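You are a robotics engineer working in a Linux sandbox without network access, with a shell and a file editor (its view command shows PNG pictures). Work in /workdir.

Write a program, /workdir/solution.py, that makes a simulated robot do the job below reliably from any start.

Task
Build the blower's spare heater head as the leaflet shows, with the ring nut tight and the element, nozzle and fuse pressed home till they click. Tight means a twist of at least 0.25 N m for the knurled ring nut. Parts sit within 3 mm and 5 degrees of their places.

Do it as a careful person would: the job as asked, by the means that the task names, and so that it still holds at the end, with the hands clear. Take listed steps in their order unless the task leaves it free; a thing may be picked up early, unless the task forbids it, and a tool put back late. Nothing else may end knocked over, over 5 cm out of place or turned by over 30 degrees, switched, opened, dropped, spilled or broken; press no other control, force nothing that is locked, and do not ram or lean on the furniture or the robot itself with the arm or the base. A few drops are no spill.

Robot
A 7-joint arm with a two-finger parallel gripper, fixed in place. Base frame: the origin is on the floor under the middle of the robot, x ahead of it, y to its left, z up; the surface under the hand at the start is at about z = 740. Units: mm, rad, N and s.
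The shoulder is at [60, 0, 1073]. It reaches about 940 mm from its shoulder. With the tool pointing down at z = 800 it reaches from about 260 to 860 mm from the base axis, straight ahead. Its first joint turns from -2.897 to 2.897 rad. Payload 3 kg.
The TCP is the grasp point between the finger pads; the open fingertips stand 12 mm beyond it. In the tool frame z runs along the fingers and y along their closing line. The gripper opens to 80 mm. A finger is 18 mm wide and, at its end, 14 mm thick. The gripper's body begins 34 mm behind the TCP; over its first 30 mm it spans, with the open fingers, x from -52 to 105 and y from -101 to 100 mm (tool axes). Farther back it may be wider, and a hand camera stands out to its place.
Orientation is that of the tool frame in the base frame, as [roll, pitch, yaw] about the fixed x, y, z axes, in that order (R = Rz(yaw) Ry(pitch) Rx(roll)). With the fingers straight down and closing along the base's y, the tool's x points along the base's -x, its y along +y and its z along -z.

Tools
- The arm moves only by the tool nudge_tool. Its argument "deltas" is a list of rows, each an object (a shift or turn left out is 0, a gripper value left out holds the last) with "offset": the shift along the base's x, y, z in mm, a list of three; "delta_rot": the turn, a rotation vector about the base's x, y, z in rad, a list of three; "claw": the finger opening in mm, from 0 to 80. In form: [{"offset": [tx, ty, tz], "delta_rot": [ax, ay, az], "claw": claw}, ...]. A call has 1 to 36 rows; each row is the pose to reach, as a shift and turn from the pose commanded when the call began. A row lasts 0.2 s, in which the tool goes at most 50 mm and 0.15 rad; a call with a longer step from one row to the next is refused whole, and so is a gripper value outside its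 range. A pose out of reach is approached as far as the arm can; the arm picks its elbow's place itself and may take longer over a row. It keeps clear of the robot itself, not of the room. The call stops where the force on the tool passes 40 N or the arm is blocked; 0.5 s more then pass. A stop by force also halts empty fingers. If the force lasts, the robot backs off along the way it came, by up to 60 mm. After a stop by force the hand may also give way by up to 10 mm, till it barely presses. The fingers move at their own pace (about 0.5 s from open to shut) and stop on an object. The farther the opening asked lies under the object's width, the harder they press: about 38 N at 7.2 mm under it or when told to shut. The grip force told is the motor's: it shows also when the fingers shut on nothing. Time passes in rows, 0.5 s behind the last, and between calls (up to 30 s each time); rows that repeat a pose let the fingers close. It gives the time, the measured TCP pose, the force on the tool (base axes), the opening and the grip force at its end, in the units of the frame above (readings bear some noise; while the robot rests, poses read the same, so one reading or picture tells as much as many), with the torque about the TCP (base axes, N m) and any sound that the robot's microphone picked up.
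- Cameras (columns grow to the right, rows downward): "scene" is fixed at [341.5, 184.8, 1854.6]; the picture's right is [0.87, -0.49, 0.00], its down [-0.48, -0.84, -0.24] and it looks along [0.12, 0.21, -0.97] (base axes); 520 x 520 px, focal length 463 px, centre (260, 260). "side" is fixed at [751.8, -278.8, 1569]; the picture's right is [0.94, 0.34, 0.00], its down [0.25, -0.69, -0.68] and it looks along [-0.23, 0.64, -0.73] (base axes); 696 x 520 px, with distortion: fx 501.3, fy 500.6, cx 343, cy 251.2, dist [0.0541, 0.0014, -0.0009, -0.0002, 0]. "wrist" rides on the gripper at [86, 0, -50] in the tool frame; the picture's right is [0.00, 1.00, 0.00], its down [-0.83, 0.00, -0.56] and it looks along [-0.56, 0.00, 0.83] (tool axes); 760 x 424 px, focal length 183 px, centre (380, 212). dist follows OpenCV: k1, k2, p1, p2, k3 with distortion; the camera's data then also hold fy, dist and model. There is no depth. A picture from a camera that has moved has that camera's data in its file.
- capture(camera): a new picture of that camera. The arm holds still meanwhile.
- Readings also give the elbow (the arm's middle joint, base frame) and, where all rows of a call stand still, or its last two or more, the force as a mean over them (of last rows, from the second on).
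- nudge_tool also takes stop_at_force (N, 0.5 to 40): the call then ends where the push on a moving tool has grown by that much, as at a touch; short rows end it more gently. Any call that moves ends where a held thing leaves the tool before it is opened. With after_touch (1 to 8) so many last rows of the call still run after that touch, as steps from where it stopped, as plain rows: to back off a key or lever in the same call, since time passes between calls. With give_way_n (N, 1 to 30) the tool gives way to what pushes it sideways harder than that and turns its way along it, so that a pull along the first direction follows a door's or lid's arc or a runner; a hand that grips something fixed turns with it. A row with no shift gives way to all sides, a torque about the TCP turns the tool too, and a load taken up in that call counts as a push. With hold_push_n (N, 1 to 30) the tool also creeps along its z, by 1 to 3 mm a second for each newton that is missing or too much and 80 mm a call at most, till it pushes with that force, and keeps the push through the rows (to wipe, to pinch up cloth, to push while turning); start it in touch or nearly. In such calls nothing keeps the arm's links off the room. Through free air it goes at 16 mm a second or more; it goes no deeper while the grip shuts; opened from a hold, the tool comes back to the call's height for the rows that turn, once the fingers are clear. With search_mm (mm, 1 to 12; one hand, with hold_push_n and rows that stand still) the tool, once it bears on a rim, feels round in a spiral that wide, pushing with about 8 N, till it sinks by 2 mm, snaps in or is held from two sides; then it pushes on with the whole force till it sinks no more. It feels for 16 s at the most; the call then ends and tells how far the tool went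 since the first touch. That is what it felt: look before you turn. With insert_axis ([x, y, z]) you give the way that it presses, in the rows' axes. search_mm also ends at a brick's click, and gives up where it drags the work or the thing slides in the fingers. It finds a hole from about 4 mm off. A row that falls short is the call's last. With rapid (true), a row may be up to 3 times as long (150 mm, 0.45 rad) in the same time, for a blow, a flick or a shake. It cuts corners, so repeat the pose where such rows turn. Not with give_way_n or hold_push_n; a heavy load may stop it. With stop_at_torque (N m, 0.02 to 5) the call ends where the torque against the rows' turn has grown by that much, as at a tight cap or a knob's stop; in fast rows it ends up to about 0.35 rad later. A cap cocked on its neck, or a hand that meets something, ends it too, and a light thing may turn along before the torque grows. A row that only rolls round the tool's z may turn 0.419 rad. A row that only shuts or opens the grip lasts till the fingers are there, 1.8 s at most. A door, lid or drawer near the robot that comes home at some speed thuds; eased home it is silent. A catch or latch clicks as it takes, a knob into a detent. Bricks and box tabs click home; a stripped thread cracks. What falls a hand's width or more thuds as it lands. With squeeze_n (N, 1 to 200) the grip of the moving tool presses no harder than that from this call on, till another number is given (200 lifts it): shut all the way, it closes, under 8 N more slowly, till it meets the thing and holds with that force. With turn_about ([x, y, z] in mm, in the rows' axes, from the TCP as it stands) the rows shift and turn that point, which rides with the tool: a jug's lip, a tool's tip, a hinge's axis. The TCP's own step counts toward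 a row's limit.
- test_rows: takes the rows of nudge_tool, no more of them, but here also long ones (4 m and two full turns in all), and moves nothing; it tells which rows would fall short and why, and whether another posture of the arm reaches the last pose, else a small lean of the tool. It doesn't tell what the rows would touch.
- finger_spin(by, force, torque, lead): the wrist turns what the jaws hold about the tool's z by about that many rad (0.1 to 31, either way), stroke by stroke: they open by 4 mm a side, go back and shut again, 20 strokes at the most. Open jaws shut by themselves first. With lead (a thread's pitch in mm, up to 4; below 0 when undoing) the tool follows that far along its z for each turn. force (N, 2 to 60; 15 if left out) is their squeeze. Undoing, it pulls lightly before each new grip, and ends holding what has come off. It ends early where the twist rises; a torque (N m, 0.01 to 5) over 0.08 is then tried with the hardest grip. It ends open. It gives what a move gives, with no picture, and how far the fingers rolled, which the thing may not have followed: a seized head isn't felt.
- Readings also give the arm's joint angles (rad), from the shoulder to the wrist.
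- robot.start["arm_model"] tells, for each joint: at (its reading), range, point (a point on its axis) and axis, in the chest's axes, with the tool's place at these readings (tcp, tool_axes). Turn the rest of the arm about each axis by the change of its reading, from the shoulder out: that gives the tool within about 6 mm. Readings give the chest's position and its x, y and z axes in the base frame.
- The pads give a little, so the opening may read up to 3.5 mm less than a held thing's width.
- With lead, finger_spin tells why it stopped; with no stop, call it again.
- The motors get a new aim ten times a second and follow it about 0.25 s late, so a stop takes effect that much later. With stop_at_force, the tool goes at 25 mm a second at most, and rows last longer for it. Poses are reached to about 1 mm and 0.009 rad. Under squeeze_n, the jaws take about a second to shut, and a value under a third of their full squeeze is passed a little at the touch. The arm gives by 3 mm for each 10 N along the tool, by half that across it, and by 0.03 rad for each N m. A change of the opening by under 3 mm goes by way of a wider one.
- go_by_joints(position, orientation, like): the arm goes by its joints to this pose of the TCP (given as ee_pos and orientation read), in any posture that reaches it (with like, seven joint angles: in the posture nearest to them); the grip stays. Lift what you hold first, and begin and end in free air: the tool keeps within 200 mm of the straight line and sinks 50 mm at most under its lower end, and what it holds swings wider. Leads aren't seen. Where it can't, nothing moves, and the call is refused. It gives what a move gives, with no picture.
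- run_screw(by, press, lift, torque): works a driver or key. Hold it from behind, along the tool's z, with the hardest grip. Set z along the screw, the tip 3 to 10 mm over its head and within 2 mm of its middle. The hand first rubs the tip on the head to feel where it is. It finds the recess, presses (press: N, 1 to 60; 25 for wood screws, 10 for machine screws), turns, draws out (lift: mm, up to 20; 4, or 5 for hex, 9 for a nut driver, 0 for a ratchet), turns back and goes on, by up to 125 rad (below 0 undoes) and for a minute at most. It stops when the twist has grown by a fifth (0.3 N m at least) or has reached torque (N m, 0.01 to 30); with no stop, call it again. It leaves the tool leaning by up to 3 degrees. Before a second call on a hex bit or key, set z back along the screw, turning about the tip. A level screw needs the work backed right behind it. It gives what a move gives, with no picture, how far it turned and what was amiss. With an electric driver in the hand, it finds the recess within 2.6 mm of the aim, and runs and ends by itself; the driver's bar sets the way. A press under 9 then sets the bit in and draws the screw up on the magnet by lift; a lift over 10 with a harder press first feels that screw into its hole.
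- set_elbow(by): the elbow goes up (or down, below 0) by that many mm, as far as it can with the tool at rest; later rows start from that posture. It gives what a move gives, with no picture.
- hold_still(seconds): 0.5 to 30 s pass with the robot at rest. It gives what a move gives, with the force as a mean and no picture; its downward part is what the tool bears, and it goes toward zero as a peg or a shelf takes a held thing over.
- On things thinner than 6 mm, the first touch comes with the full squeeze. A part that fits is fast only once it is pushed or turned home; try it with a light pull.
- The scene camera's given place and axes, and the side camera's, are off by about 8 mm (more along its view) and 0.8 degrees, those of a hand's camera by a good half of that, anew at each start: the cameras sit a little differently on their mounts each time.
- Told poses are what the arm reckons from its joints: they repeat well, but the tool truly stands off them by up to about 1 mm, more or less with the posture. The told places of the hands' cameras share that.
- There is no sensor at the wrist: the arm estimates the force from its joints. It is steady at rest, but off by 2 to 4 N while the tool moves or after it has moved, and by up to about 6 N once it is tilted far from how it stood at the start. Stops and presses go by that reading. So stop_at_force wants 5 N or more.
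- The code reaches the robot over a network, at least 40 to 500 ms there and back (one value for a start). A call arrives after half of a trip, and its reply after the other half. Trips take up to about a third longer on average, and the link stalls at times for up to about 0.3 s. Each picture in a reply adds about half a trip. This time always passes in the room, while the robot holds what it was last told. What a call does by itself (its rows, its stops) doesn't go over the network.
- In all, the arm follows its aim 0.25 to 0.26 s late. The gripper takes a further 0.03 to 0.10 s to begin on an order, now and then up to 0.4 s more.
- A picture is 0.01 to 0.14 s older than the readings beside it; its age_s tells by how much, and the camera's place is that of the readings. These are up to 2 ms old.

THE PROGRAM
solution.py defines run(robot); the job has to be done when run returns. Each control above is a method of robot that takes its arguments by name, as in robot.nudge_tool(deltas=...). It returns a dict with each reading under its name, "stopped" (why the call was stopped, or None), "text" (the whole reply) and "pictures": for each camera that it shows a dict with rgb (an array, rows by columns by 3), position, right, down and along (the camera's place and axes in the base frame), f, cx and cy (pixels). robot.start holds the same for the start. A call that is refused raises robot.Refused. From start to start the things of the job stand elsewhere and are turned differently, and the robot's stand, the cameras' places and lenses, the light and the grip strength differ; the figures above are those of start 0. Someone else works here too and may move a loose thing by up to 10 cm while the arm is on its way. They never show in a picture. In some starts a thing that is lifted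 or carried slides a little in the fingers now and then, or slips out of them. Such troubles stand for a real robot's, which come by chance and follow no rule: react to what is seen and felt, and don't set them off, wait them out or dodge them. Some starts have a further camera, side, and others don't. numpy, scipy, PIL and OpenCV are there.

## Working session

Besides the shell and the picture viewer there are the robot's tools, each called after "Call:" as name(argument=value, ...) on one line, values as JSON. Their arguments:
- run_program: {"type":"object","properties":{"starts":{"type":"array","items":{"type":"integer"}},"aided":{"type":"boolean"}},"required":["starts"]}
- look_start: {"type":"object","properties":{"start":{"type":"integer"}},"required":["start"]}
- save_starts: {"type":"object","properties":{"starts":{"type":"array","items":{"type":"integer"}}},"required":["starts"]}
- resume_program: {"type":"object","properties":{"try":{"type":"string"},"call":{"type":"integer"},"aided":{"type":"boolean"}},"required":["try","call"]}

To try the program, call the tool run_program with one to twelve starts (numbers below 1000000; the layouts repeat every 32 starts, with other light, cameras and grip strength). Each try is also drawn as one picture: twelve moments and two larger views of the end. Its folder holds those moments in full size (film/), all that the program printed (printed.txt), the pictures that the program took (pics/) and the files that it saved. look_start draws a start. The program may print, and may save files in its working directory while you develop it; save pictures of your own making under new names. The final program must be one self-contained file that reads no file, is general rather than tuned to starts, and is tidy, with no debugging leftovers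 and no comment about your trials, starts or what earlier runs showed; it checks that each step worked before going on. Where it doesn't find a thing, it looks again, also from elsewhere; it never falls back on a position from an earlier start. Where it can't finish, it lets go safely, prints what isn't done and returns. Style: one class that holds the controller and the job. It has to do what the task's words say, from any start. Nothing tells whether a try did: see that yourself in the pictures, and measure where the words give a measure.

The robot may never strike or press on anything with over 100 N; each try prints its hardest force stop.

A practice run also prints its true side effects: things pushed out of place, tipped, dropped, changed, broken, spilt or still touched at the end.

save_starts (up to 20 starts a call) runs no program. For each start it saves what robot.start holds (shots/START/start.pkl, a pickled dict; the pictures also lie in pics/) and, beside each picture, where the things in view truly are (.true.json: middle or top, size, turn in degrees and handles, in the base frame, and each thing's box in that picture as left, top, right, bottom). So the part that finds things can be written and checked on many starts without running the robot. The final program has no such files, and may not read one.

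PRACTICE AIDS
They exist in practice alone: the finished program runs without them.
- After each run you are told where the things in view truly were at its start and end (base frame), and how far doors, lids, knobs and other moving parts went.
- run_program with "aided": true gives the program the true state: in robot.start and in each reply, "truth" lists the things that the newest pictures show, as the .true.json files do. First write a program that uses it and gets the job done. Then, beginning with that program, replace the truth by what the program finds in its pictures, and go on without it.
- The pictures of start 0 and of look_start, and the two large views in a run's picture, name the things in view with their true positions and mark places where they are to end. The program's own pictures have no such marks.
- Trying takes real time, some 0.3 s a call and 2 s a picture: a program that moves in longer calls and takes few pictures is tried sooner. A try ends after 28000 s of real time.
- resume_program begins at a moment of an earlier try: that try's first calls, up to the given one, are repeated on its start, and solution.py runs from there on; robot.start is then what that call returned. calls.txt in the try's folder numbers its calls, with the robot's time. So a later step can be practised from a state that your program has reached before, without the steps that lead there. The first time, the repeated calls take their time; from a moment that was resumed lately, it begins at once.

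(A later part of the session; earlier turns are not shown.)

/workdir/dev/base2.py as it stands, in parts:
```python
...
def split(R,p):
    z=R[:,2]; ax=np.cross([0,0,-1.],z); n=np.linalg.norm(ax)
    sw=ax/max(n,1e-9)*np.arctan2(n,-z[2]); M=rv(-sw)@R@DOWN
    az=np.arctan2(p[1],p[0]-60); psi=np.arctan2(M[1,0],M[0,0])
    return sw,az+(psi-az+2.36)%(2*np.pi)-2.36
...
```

Call:
run_program(starts=[186,188,189,194,199,201,204,209,213,219])

```text
start 186: the program ran to its end; ended at 885 s after 425 calls; force stops 0; side effects: none; picture: runs/055_start186/film.png
truly, at the start (base frame, mm): heater housing middle [695.0, 96.0, 778.0], turned -88.0 degrees; mica sleeve middle [633.0, 179.0, 768.0], turned -171.0 degrees; diffuser disc middle [493.0, 141.0, 746.0], turned -20.0 degrees; ribbed guard middle [737.0, -422.0, 800.0], turned -78.0 degrees; heating element middle [687.0, 281.0, 810.0], turned -97.0 degrees; knurled ring nut middle [533.0, -246.0, 758.0], turned -168.0 degrees; copper nozzle middle [492.0, -370.0, 771.0], turned -65.0 degrees; thermal fuse middle [644.0, -49.0, 760.0], turned -59.0 degrees
truly, at the end (base frame, mm): heater housing middle [695.0, 96.0, 778.0], turned -88.0 degrees; mica sleeve middle [684.0, 111.0, 849.0], turned 132.0 degrees; diffuser disc middle [684.0, 110.0, 902.0], turned -16.0 degrees; ribbed guard middle [684.0, 111.0, 876.0], turned -76.0 degrees; heating element middle [684.0, 111.0, 853.0], turned -88.0 degrees; knurled ring nut middle [684.0, 111.0, 814.0], turned 164.0 degrees; copper nozzle middle [684.0, 111.0, 947.0], turned -60.0 degrees; thermal fuse middle [686.0, 49.0, 791.0], turned -55.0 degrees; element board middle [649.0, 336.0, 757.0], turned -97.0 degrees; heater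 leaflet middle [877.0, 282.0, 873.0], turned -90.0 degrees; guard board middle [598.0, -352.0, 755.0], turned -90.0 degrees
Something has come loose: pressing the element home again.
The heater head is built.

start 188: the program ran to its end; ended at 882 s after 450 calls; force stops 0; side effects: none; picture: runs/055_start188/film.png
truly, at the start (base frame, mm): heater housing middle [424.0, 467.0, 778.0], turned 135.0 degrees; mica sleeve middle [215.0, 655.0, 794.0], turned -24.0 degrees; diffuser disc middle [274.0, 580.0, 746.0], turned -75.0 degrees; ribbed guard middle [604.0, 436.0, 800.0], turned -130.0 degrees; heating element middle [249.0, 716.0, 810.0], turned -35.0 degrees; knurled ring nut middle [602.0, 5.0, 750.0], turned -53.0 degrees; copper nozzle middle [539.0, 341.0, 766.0], turned -111.0 degrees; thermal fuse middle [597.0, 567.0, 760.0], turned -46.0 degrees; guard board middle [772.0, 214.0, 755.0], turned -61.0 degrees
truly, at the end (base frame, mm): heater housing middle [424.0, 467.0, 778.0], turned 135.0 degrees; mica sleeve middle [441.0, 464.0, 849.0], turned -24.0 degrees; diffuser disc middle [441.0, 464.0, 902.0], turned -72.0 degrees; ribbed guard middle [441.0, 464.0, 876.0], turned -130.0 degrees; heating element middle [441.0, 464.0, 853.0], turned -45.0 degrees; knurled ring nut middle [441.0, 464.0, 814.0], turned -52.0 degrees; copper nozzle middle [441.0, 464.0, 947.0], turned -112.0 degrees; thermal fuse middle [398.0, 508.0, 791.0], turned -152.0 degrees; element board middle [182.0, 708.0, 757.0], turned -35.0 degrees
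Looking for the disc.
The heater head is built.

start 189: the program ran to its end; ended at 815 s after 448 calls; force stops 0; side effects: none; picture: runs/055_start189/film.png
truly, at the start (base frame, mm): heater housing middle [519.0, 514.0, 778.0], turned 142.0 degrees; mica sleeve middle [371.0, 710.0, 785.0], turned 100.0 degrees; diffuser disc middle [271.0, 321.0, 746.0], turned 113.0 degrees; ribbed guard middle [687.0, 500.0, 800.0], turned -144.0 degrees; heating element middle [239.0, 641.0, 810.0], turned -31.0 degrees; knurled ring nut middle [478.0, 236.0, 750.0], turned 119.0 degrees; copper nozzle middle [862.0, 189.0, 771.0], turned -171.0 degrees; thermal fuse middle [644.0, 33.0, 760.0], turned 120.0 degrees; element board middle [172.0, 629.0, 757.0], turned -31.0 degrees
truly, at the end (base frame, mm): heater housing middle [519.0, 514.0, 778.0], turned 142.0 degrees; mica sleeve middle [538.0, 513.0, 849.0], turned 89.0 degrees; diffuser disc middle [537.0, 512.0, 902.0], turned 105.0 degrees; ribbed guard middle [538.0, 512.0, 876.0], turned -152.0 degrees; heating element middle [537.0, 513.0, 853.0], turned -38.0 degrees; knurled ring nut middle [537.0, 513.0, 814.0], turned 123.0 degrees; copper nozzle middle [537.0, 513.0, 948.0], turned -173.0 degrees; thermal fuse middle [488.0, 551.0, 791.0], turned -174.0 degrees; heater leaflet middle [525.0, 824.0, 873.0], turned -50.0 degrees; element board middle [172.0, 629.0, 757.0], turned -31.0 degrees; guard board middle [728.0, 212.0, 755.0], turned -53.0 degrees
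The heater head is built.

start 194: the program ran to its end; ended at 1069 s after 531 calls; force stops 0; side effects: none; picture: runs/055_start194/film.png
truly, at the start (base frame, mm): heater housing middle [601.0, 425.0, 778.0], turned 44.0 degrees; mica sleeve middle [244.0, 744.0, 794.0], turned -92.0 degrees; diffuser disc middle [302.0, 566.0, 755.0], turned -159.0 degrees; ribbed guard middle [648.0, 314.0, 769.0], turned -134.0 degrees; heating element middle [385.0, 671.0, 810.0], turned -57.0 degrees; knurled ring nut middle [593.0, 233.0, 750.0], turned -159.0 degrees; copper nozzle middle [491.0, 288.0, 766.0], turned 127.0 degrees; thermal fuse middle [643.0, 95.0, 760.0], turned -113.0 degrees
truly, at the end (base frame, mm): heater housing middle [566.0, 396.0, 778.0], turned 37.0 degrees; mica sleeve middle [560.0, 379.0, 849.0], turned -100.0 degrees; diffuser disc middle [560.0, 379.0, 902.0], turned -169.0 degrees; ribbed guard middle [560.0, 378.0, 876.0], turned 51.0 degrees; heating element middle [560.0, 379.0, 853.0], turned -139.0 degrees; knurled ring nut middle [560.0, 379.0, 814.0], turned -173.0 degrees; copper nozzle middle [560.0, 378.0, 947.0], turned 126.0 degrees; thermal fuse middle [610.0, 416.0, 791.0], turned -119.0 degrees; guard board middle [762.0, 155.0, 755.0], turned -45.0 degrees; element board middle [320.0, 688.0, 757.0], turned -57.0 degrees
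The element has slid in the fingers.
Looking for the guard.
The heater head is built.

start 199: the program ran to its end; ended at 823 s after 414 calls; force stops 0; side effects: none; picture: runs/055_start199/film.png
truly, at the start (base frame, mm): heater housing middle [639.0, -158.0, 778.0], turned -6.0 degrees; mica sleeve middle [456.0, 208.0, 757.0], turned 117.0 degrees; diffuser disc middle [565.0, 252.0, 755.0], turned -16.0 degrees; ribbed guard middle [687.0, -454.0, 809.0], turned 140.0 degrees; heating element middle [676.0, 205.0, 810.0], turned -61.0 degrees; knurled ring nut middle [484.0, -357.0, 750.0], turned -113.0 degrees; copper nozzle middle [581.0, -600.0, 775.0], turned 146.0 degrees; thermal fuse middle [764.0, -202.0, 760.0], turned -168.0 degrees; guard board middle [603.0, -529.0, 755.0], turned -88.0 degrees
truly, at the end (base frame, mm): heater housing middle [639.0, -159.0, 778.0], turned -6.0 degrees; mica sleeve middle [623.0, -167.0, 849.0], turned 130.0 degrees; diffuser disc middle [623.0, -166.0, 902.0], turned -23.0 degrees; ribbed guard middle [623.0, -167.0, 876.0], turned 149.0 degrees; heating element middle [623.0, -167.0, 853.0], turned -6.0 degrees; knurled ring nut middle [623.0, -167.0, 814.0], turned -117.0 degrees; copper nozzle middle [623.0, -167.0, 947.0], turned 135.0 degrees; thermal fuse middle [685.0, -173.0, 791.0], turned -127.0 degrees; element board middle [612.0, 226.0, 757.0], turned -61.0 degrees; guard board middle [603.0, -529.0, 755.0], turned -88.0 degrees; heater leaflet middle [915.0, 32.0, 873.0], turned -85.0 degrees
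The heater head is built.

start 201: the program ran to its end; ended at 904 s after 478 calls; force stops 0; side effects: none; picture: runs/055_start201/film.png
truly, at the start (base frame, mm): heater housing middle [542.0, 527.0, 778.0], turned 85.0 degrees; mica sleeve middle [393.0, 713.0, 785.0], turned 146.0 degrees; diffuser disc middle [346.0, 465.0, 746.0], turned -43.0 degrees; ribbed guard middle [531.0, 319.0, 800.0], turned 127.0 degrees; heating element middle [282.0, 647.0, 810.0], turned -42.0 degrees; knurled ring nut middle [830.0, 167.0, 759.0], turned 112.0 degrees; copper nozzle middle [702.0, 365.0, 766.0], turned 175.0 degrees; thermal fuse middle [453.0, 337.0, 760.0], turned -117.0 degrees; element board middle [215.0, 647.0, 757.0], turned -42.0 degrees
truly, at the end (base frame, mm): heater housing middle [489.0, 466.0, 778.0], turned 62.0 degrees; mica sleeve middle [491.0, 448.0, 849.0], turned 149.0 degrees; diffuser disc middle [491.0, 448.0, 902.0], turned -40.0 degrees; ribbed guard middle [491.0, 448.0, 876.0], turned 129.0 degrees; knurled ring nut middle [491.0, 448.0, 814.0], turned 100.0 degrees; copper nozzle middle [491.0, 449.0, 948.0], turned -179.0 degrees; thermal fuse middle [520.0, 503.0, 791.0], turned 180.0 degrees; element board middle [215.0, 647.0, 757.0], turned -42.0 degrees; guard board middle [742.0, 174.0, 755.0], turned -45.0 degrees
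The element has slid in the fingers.
The heater head is built.

start 204: the program ran to its end; ended at 1164 s after 623 calls; force stops 0; side effects: none; picture: runs/055_start204/film.png
truly, at the start (base frame, mm): heater housing middle [653.0, 228.0, 778.0], turned 146.0 degrees; mica sleeve middle [507.0, 426.0, 785.0], turned 97.0 degrees; diffuser disc middle [509.0, 365.0, 746.0], turned 134.0 degrees; ribbed guard middle [418.0, 20.0, 800.0], turned -88.0 degrees; heating element middle [640.0, 515.0, 810.0], turned -99.0 degrees; knurled ring nut middle [495.0, 68.0, 750.0], turned 110.0 degrees; copper nozzle middle [831.0, -269.0, 766.0], turned 113.0 degrees; thermal fuse middle [511.0, -145.0, 769.0], turned 52.0 degrees
truly, at the end (base frame, mm): heater housing middle [653.0, 228.0, 778.0], turned 146.0 degrees; mica sleeve middle [671.0, 228.0, 849.0], turned 92.0 degrees; diffuser disc middle [670.0, 228.0, 902.0], turned 129.0 degrees; ribbed guard middle [670.0, 228.0, 876.0], turned -91.0 degrees; heating element middle [671.0, 228.0, 853.0], turned -33.0 degrees; knurled ring nut middle [671.0, 228.0, 814.0], turned 96.0 degrees; copper nozzle middle [671.0, 228.0, 947.0], turned 111.0 degrees; thermal fuse middle [619.0, 263.0, 791.0], turned -149.0 degrees; heater leaflet middle [901.0, 394.0, 873.0], turned -91.0 degrees; guard board middle [598.0, -152.0, 755.0], turned -90.0 degrees; element board middle [604.0, 572.0, 757.0], turned -99.0 degrees
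Something has come loose: pressing the element home again.
The fuse has slipped out of the fingers.
Looking for the fuse.
The fuse has slipped out of the fingers.
Looking for the fuse.
Looking for the fuse.
The fuse has slid in the fingers.
The fuse has slipped out of the fingers.
Looking for the fuse.
The heater head is built.

start 209: the program ran to its end; ended at 983 s after 502 calls; force stops 0; side effects: none; picture: runs/055_start209/film.png
truly, at the start (base frame, mm): heater housing middle [476.0, 528.0, 778.0], turned 120.0 degrees; mica sleeve middle [432.0, 786.0, 785.0], turned 166.0 degrees; diffuser disc middle [417.0, 697.0, 746.0], turned -17.0 degrees; ribbed guard middle [610.0, 424.0, 800.0], turned -57.0 degrees; heating element middle [263.0, 740.0, 810.0], turned -58.0 degrees; knurled ring nut middle [774.0, 487.0, 750.0], turned 48.0 degrees; copper nozzle middle [797.0, 231.0, 772.0], turned -149.0 degrees; thermal fuse middle [622.0, 493.0, 760.0], turned 170.0 degrees
truly, at the end (base frame, mm): heater housing middle [477.0, 528.0, 778.0], turned 117.0 degrees; mica sleeve middle [492.0, 519.0, 849.0], turned 163.0 degrees; diffuser disc middle [492.0, 519.0, 902.0], turned 2.0 degrees; ribbed guard middle [492.0, 518.0, 876.0], turned -52.0 degrees; heating element middle [492.0, 519.0, 853.0], turned -63.0 degrees; knurled ring nut middle [492.0, 519.0, 814.0], turned 28.0 degrees; copper nozzle middle [492.0, 519.0, 948.0], turned -161.0 degrees; thermal fuse middle [465.0, 574.0, 791.0], turned 43.0 degrees; guard board middle [694.0, 284.0, 755.0], turned -43.0 degrees; element board middle [198.0, 759.0, 757.0], turned -58.0 degrees
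The guard has slid in the fingers.
The heater head is built.

start 213: the program ran to its end; ended at 820 s after 426 calls; force stops 0; side effects: none; picture: runs/055_start213/film.png
truly, at the start (base frame, mm): heater housing middle [524.0, -48.0, 778.0], turned -159.0 degrees; mica sleeve middle [555.0, 85.0, 785.0], turned 100.0 degrees; diffuser disc middle [742.0, -64.0, 746.0], turned -110.0 degrees; ribbed guard middle [766.0, -332.0, 800.0], turned -146.0 degrees; heating element middle [616.0, 222.0, 810.0], turned -77.0 degrees; knurled ring nut middle [698.0, -435.0, 757.0], turned -177.0 degrees; copper nozzle middle [779.0, -181.0, 766.0], turned -130.0 degrees; thermal fuse middle [585.0, -364.0, 769.0], turned 10.0 degrees
truly, at the end (base frame, mm): heater housing middle [524.0, -48.0, 778.0], turned -159.0 degrees; mica sleeve middle [534.0, -33.0, 849.0], turned 91.0 degrees; diffuser disc middle [534.0, -33.0, 902.0], turned -102.0 degrees; ribbed guard middle [534.0, -33.0, 876.0], turned -140.0 degrees; heating element middle [534.0, -33.0, 853.0], turned -158.0 degrees; knurled ring nut middle [534.0, -33.0, 814.0], turned 175.0 degrees; copper nozzle middle [534.0, -33.0, 948.0], turned -128.0 degrees; thermal fuse middle [477.0, -56.0, 791.0], turned -104.0 degrees; element board middle [561.0, 260.0, 757.0], turned -77.0 degrees
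The heater head is built.

start 219: the program ran to its end; ended at 915 s after 432 calls; force stops 0; side effects: none; picture: runs/055_start219/film.png
truly, at the start (base frame, mm): heater housing middle [485.0, -13.0, 778.0], turned 134.0 degrees; mica sleeve middle [550.0, 383.0, 794.0], turned 100.0 degrees; diffuser disc middle [615.0, 130.0, 746.0], turned -142.0 degrees; ribbed guard middle [691.0, -478.0, 809.0], turned 81.0 degrees; heating element middle [614.0, 274.0, 810.0], turned -95.0 degrees; knurled ring nut middle [416.0, -178.0, 750.0], turned 152.0 degrees; copper nozzle middle [678.0, -199.0, 766.0], turned -83.0 degrees; thermal fuse middle [737.0, -8.0, 760.0], turned -142.0 degrees; guard board middle [630.0, -385.0, 755.0], turned -108.0 degrees
truly, at the end (base frame, mm): heater housing middle [485.0, -13.0, 778.0], turned 134.0 degrees; mica sleeve middle [503.0, -17.0, 849.0], turned 101.0 degrees; diffuser disc middle [503.0, -16.0, 902.0], turned -140.0 degrees; ribbed guard middle [503.0, -17.0, 876.0], turned 80.0 degrees; heating element middle [503.0, -17.0, 853.0], turned -46.0 degrees; knurled ring nut middle [503.0, -17.0, 814.0], turned 124.0 degrees; copper nozzle middle [503.0, -17.0, 947.0], turned -84.0 degrees; thermal fuse middle [460.0, 28.0, 791.0], turned 84.0 degrees; element board middle [573.0, 327.0, 757.0], turned -95.0 degrees
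The heater head is built.
```

```bash
cd /workdir && cmp solution.py runs/055_start219/solution.py && echo same && python3 - <<'E'
import cv2,glob,numpy as np
ims=[]
for f in sorted(glob.glob('runs/055_*/film.png')):
    im=cv2.imread(f)[620:980,640:1280]; im=cv2.resize(im,(512,288),interpolation=cv2.INTER_AREA)
    cv2.putText(im,f.split('/')[1][4:],(8,278),0,0.7,(0,0,255),2); ims.append(im)
ims+=[ims[0]*0]*2
cv2.imwrite('v/end055.png',np.vstack([np.hstack(ims[r:r+3]) for r in range(0,12,3)]))
E
ls runs/055_start201/pics | grep png | head -40 | tr '\n' ' '
```

```text
same
000_scene.png 000_side.png 000_wrist.png 005_wrist.png 009_wrist.png 014_wrist.png 019_wrist.png 024_wrist.png 028_wrist.png 033_wrist.png 037_wrist.png 042_wrist.png 054_wrist.png 059_wrist.png 064_wrist.png 074_wrist.png 079_wrist.png 084_wrist.png 089_wrist.png 093_wrist.png 100_wrist.png 111_wrist.png 115_wrist.png 120_wrist.png 127_wrist.png 131_wrist.png 153_wrist.png 158_wrist.png 162_wrist.png 167_wrist.png 173_wrist.png 177_wrist.png 192_wrist.png 195_wrist.png 200_wrist.png 204_wrist.png 211_wrist.png 214_wrist.png 225_wrist.png 228_wrist.png 
```

View /workdir/v/end055.png

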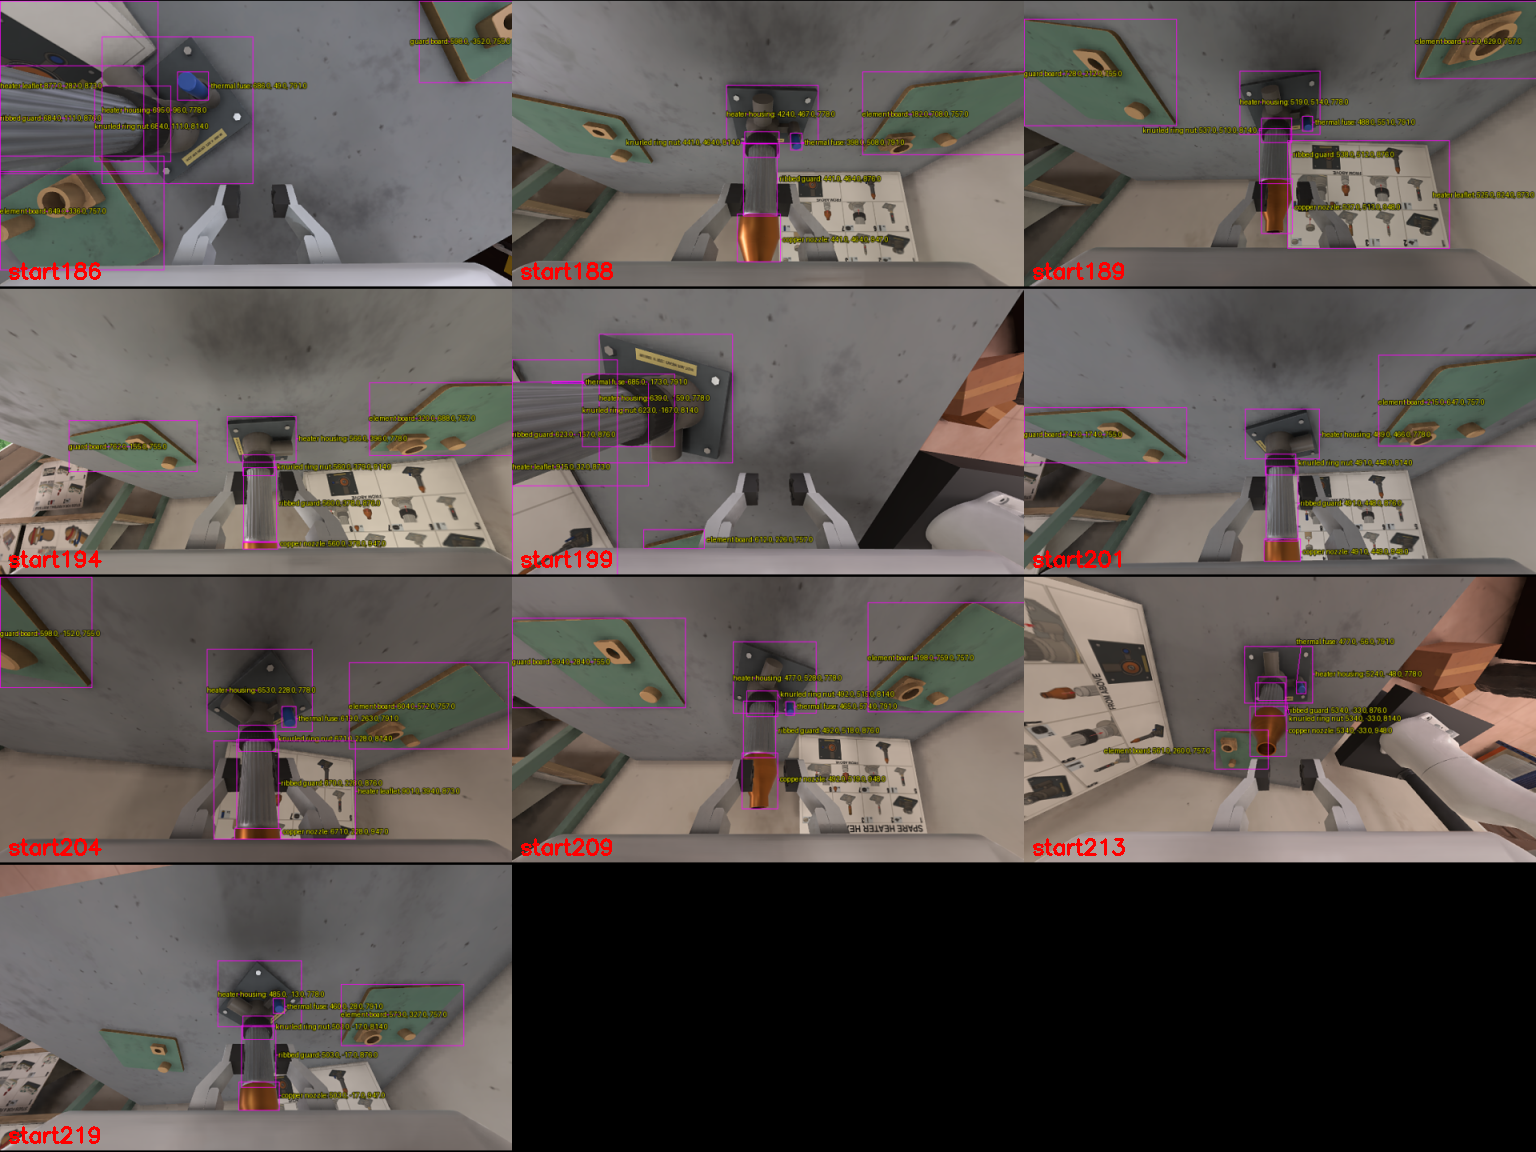

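View /workdir/runs/055_start201/film.png

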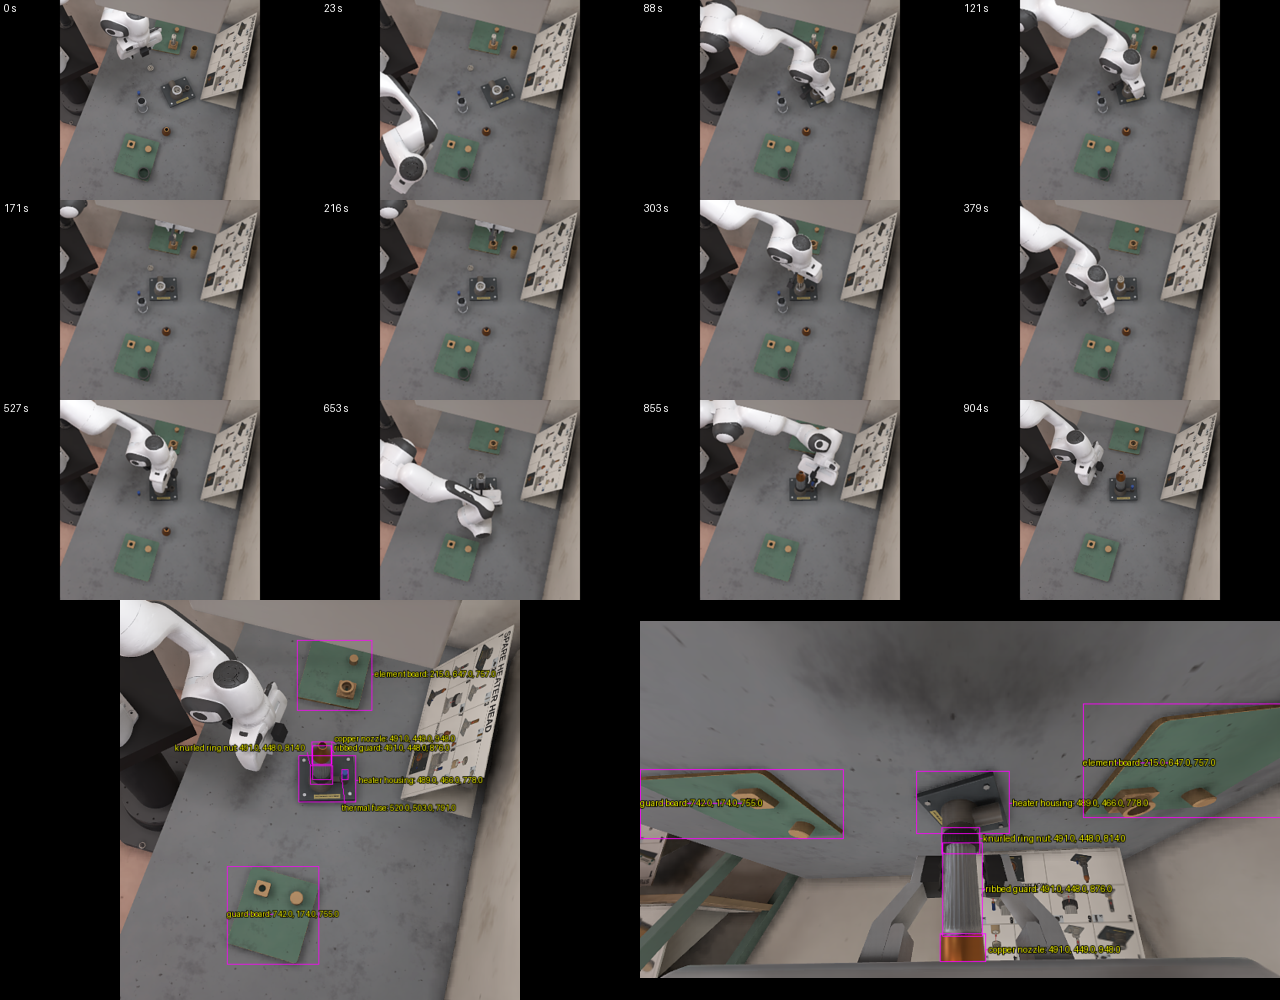

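```bash
cd /workdir && python3 - <<'E'
import cv2,numpy as np
ims=[cv2.imread(f'runs/055_start201/pics/{n}_wrist.png') for n in ('153','177')]
cv2.imwrite('v/el201.png',np.hstack(ims))
E
cmp solution.py dev/final_v3.py && echo final in place
```

```text
final in place
```

View /workdir/v/el201.png

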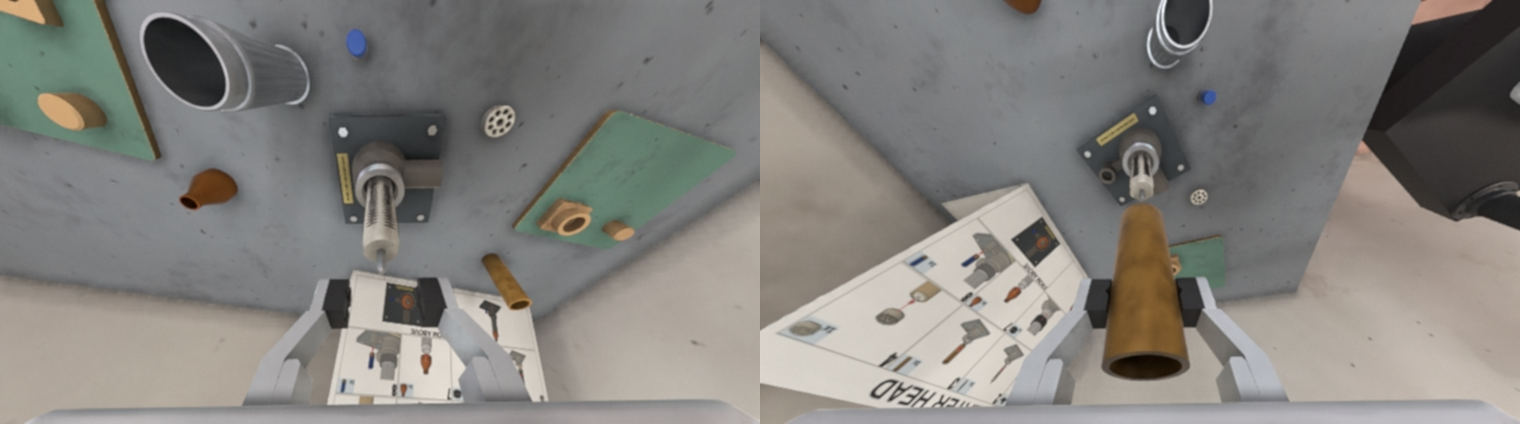

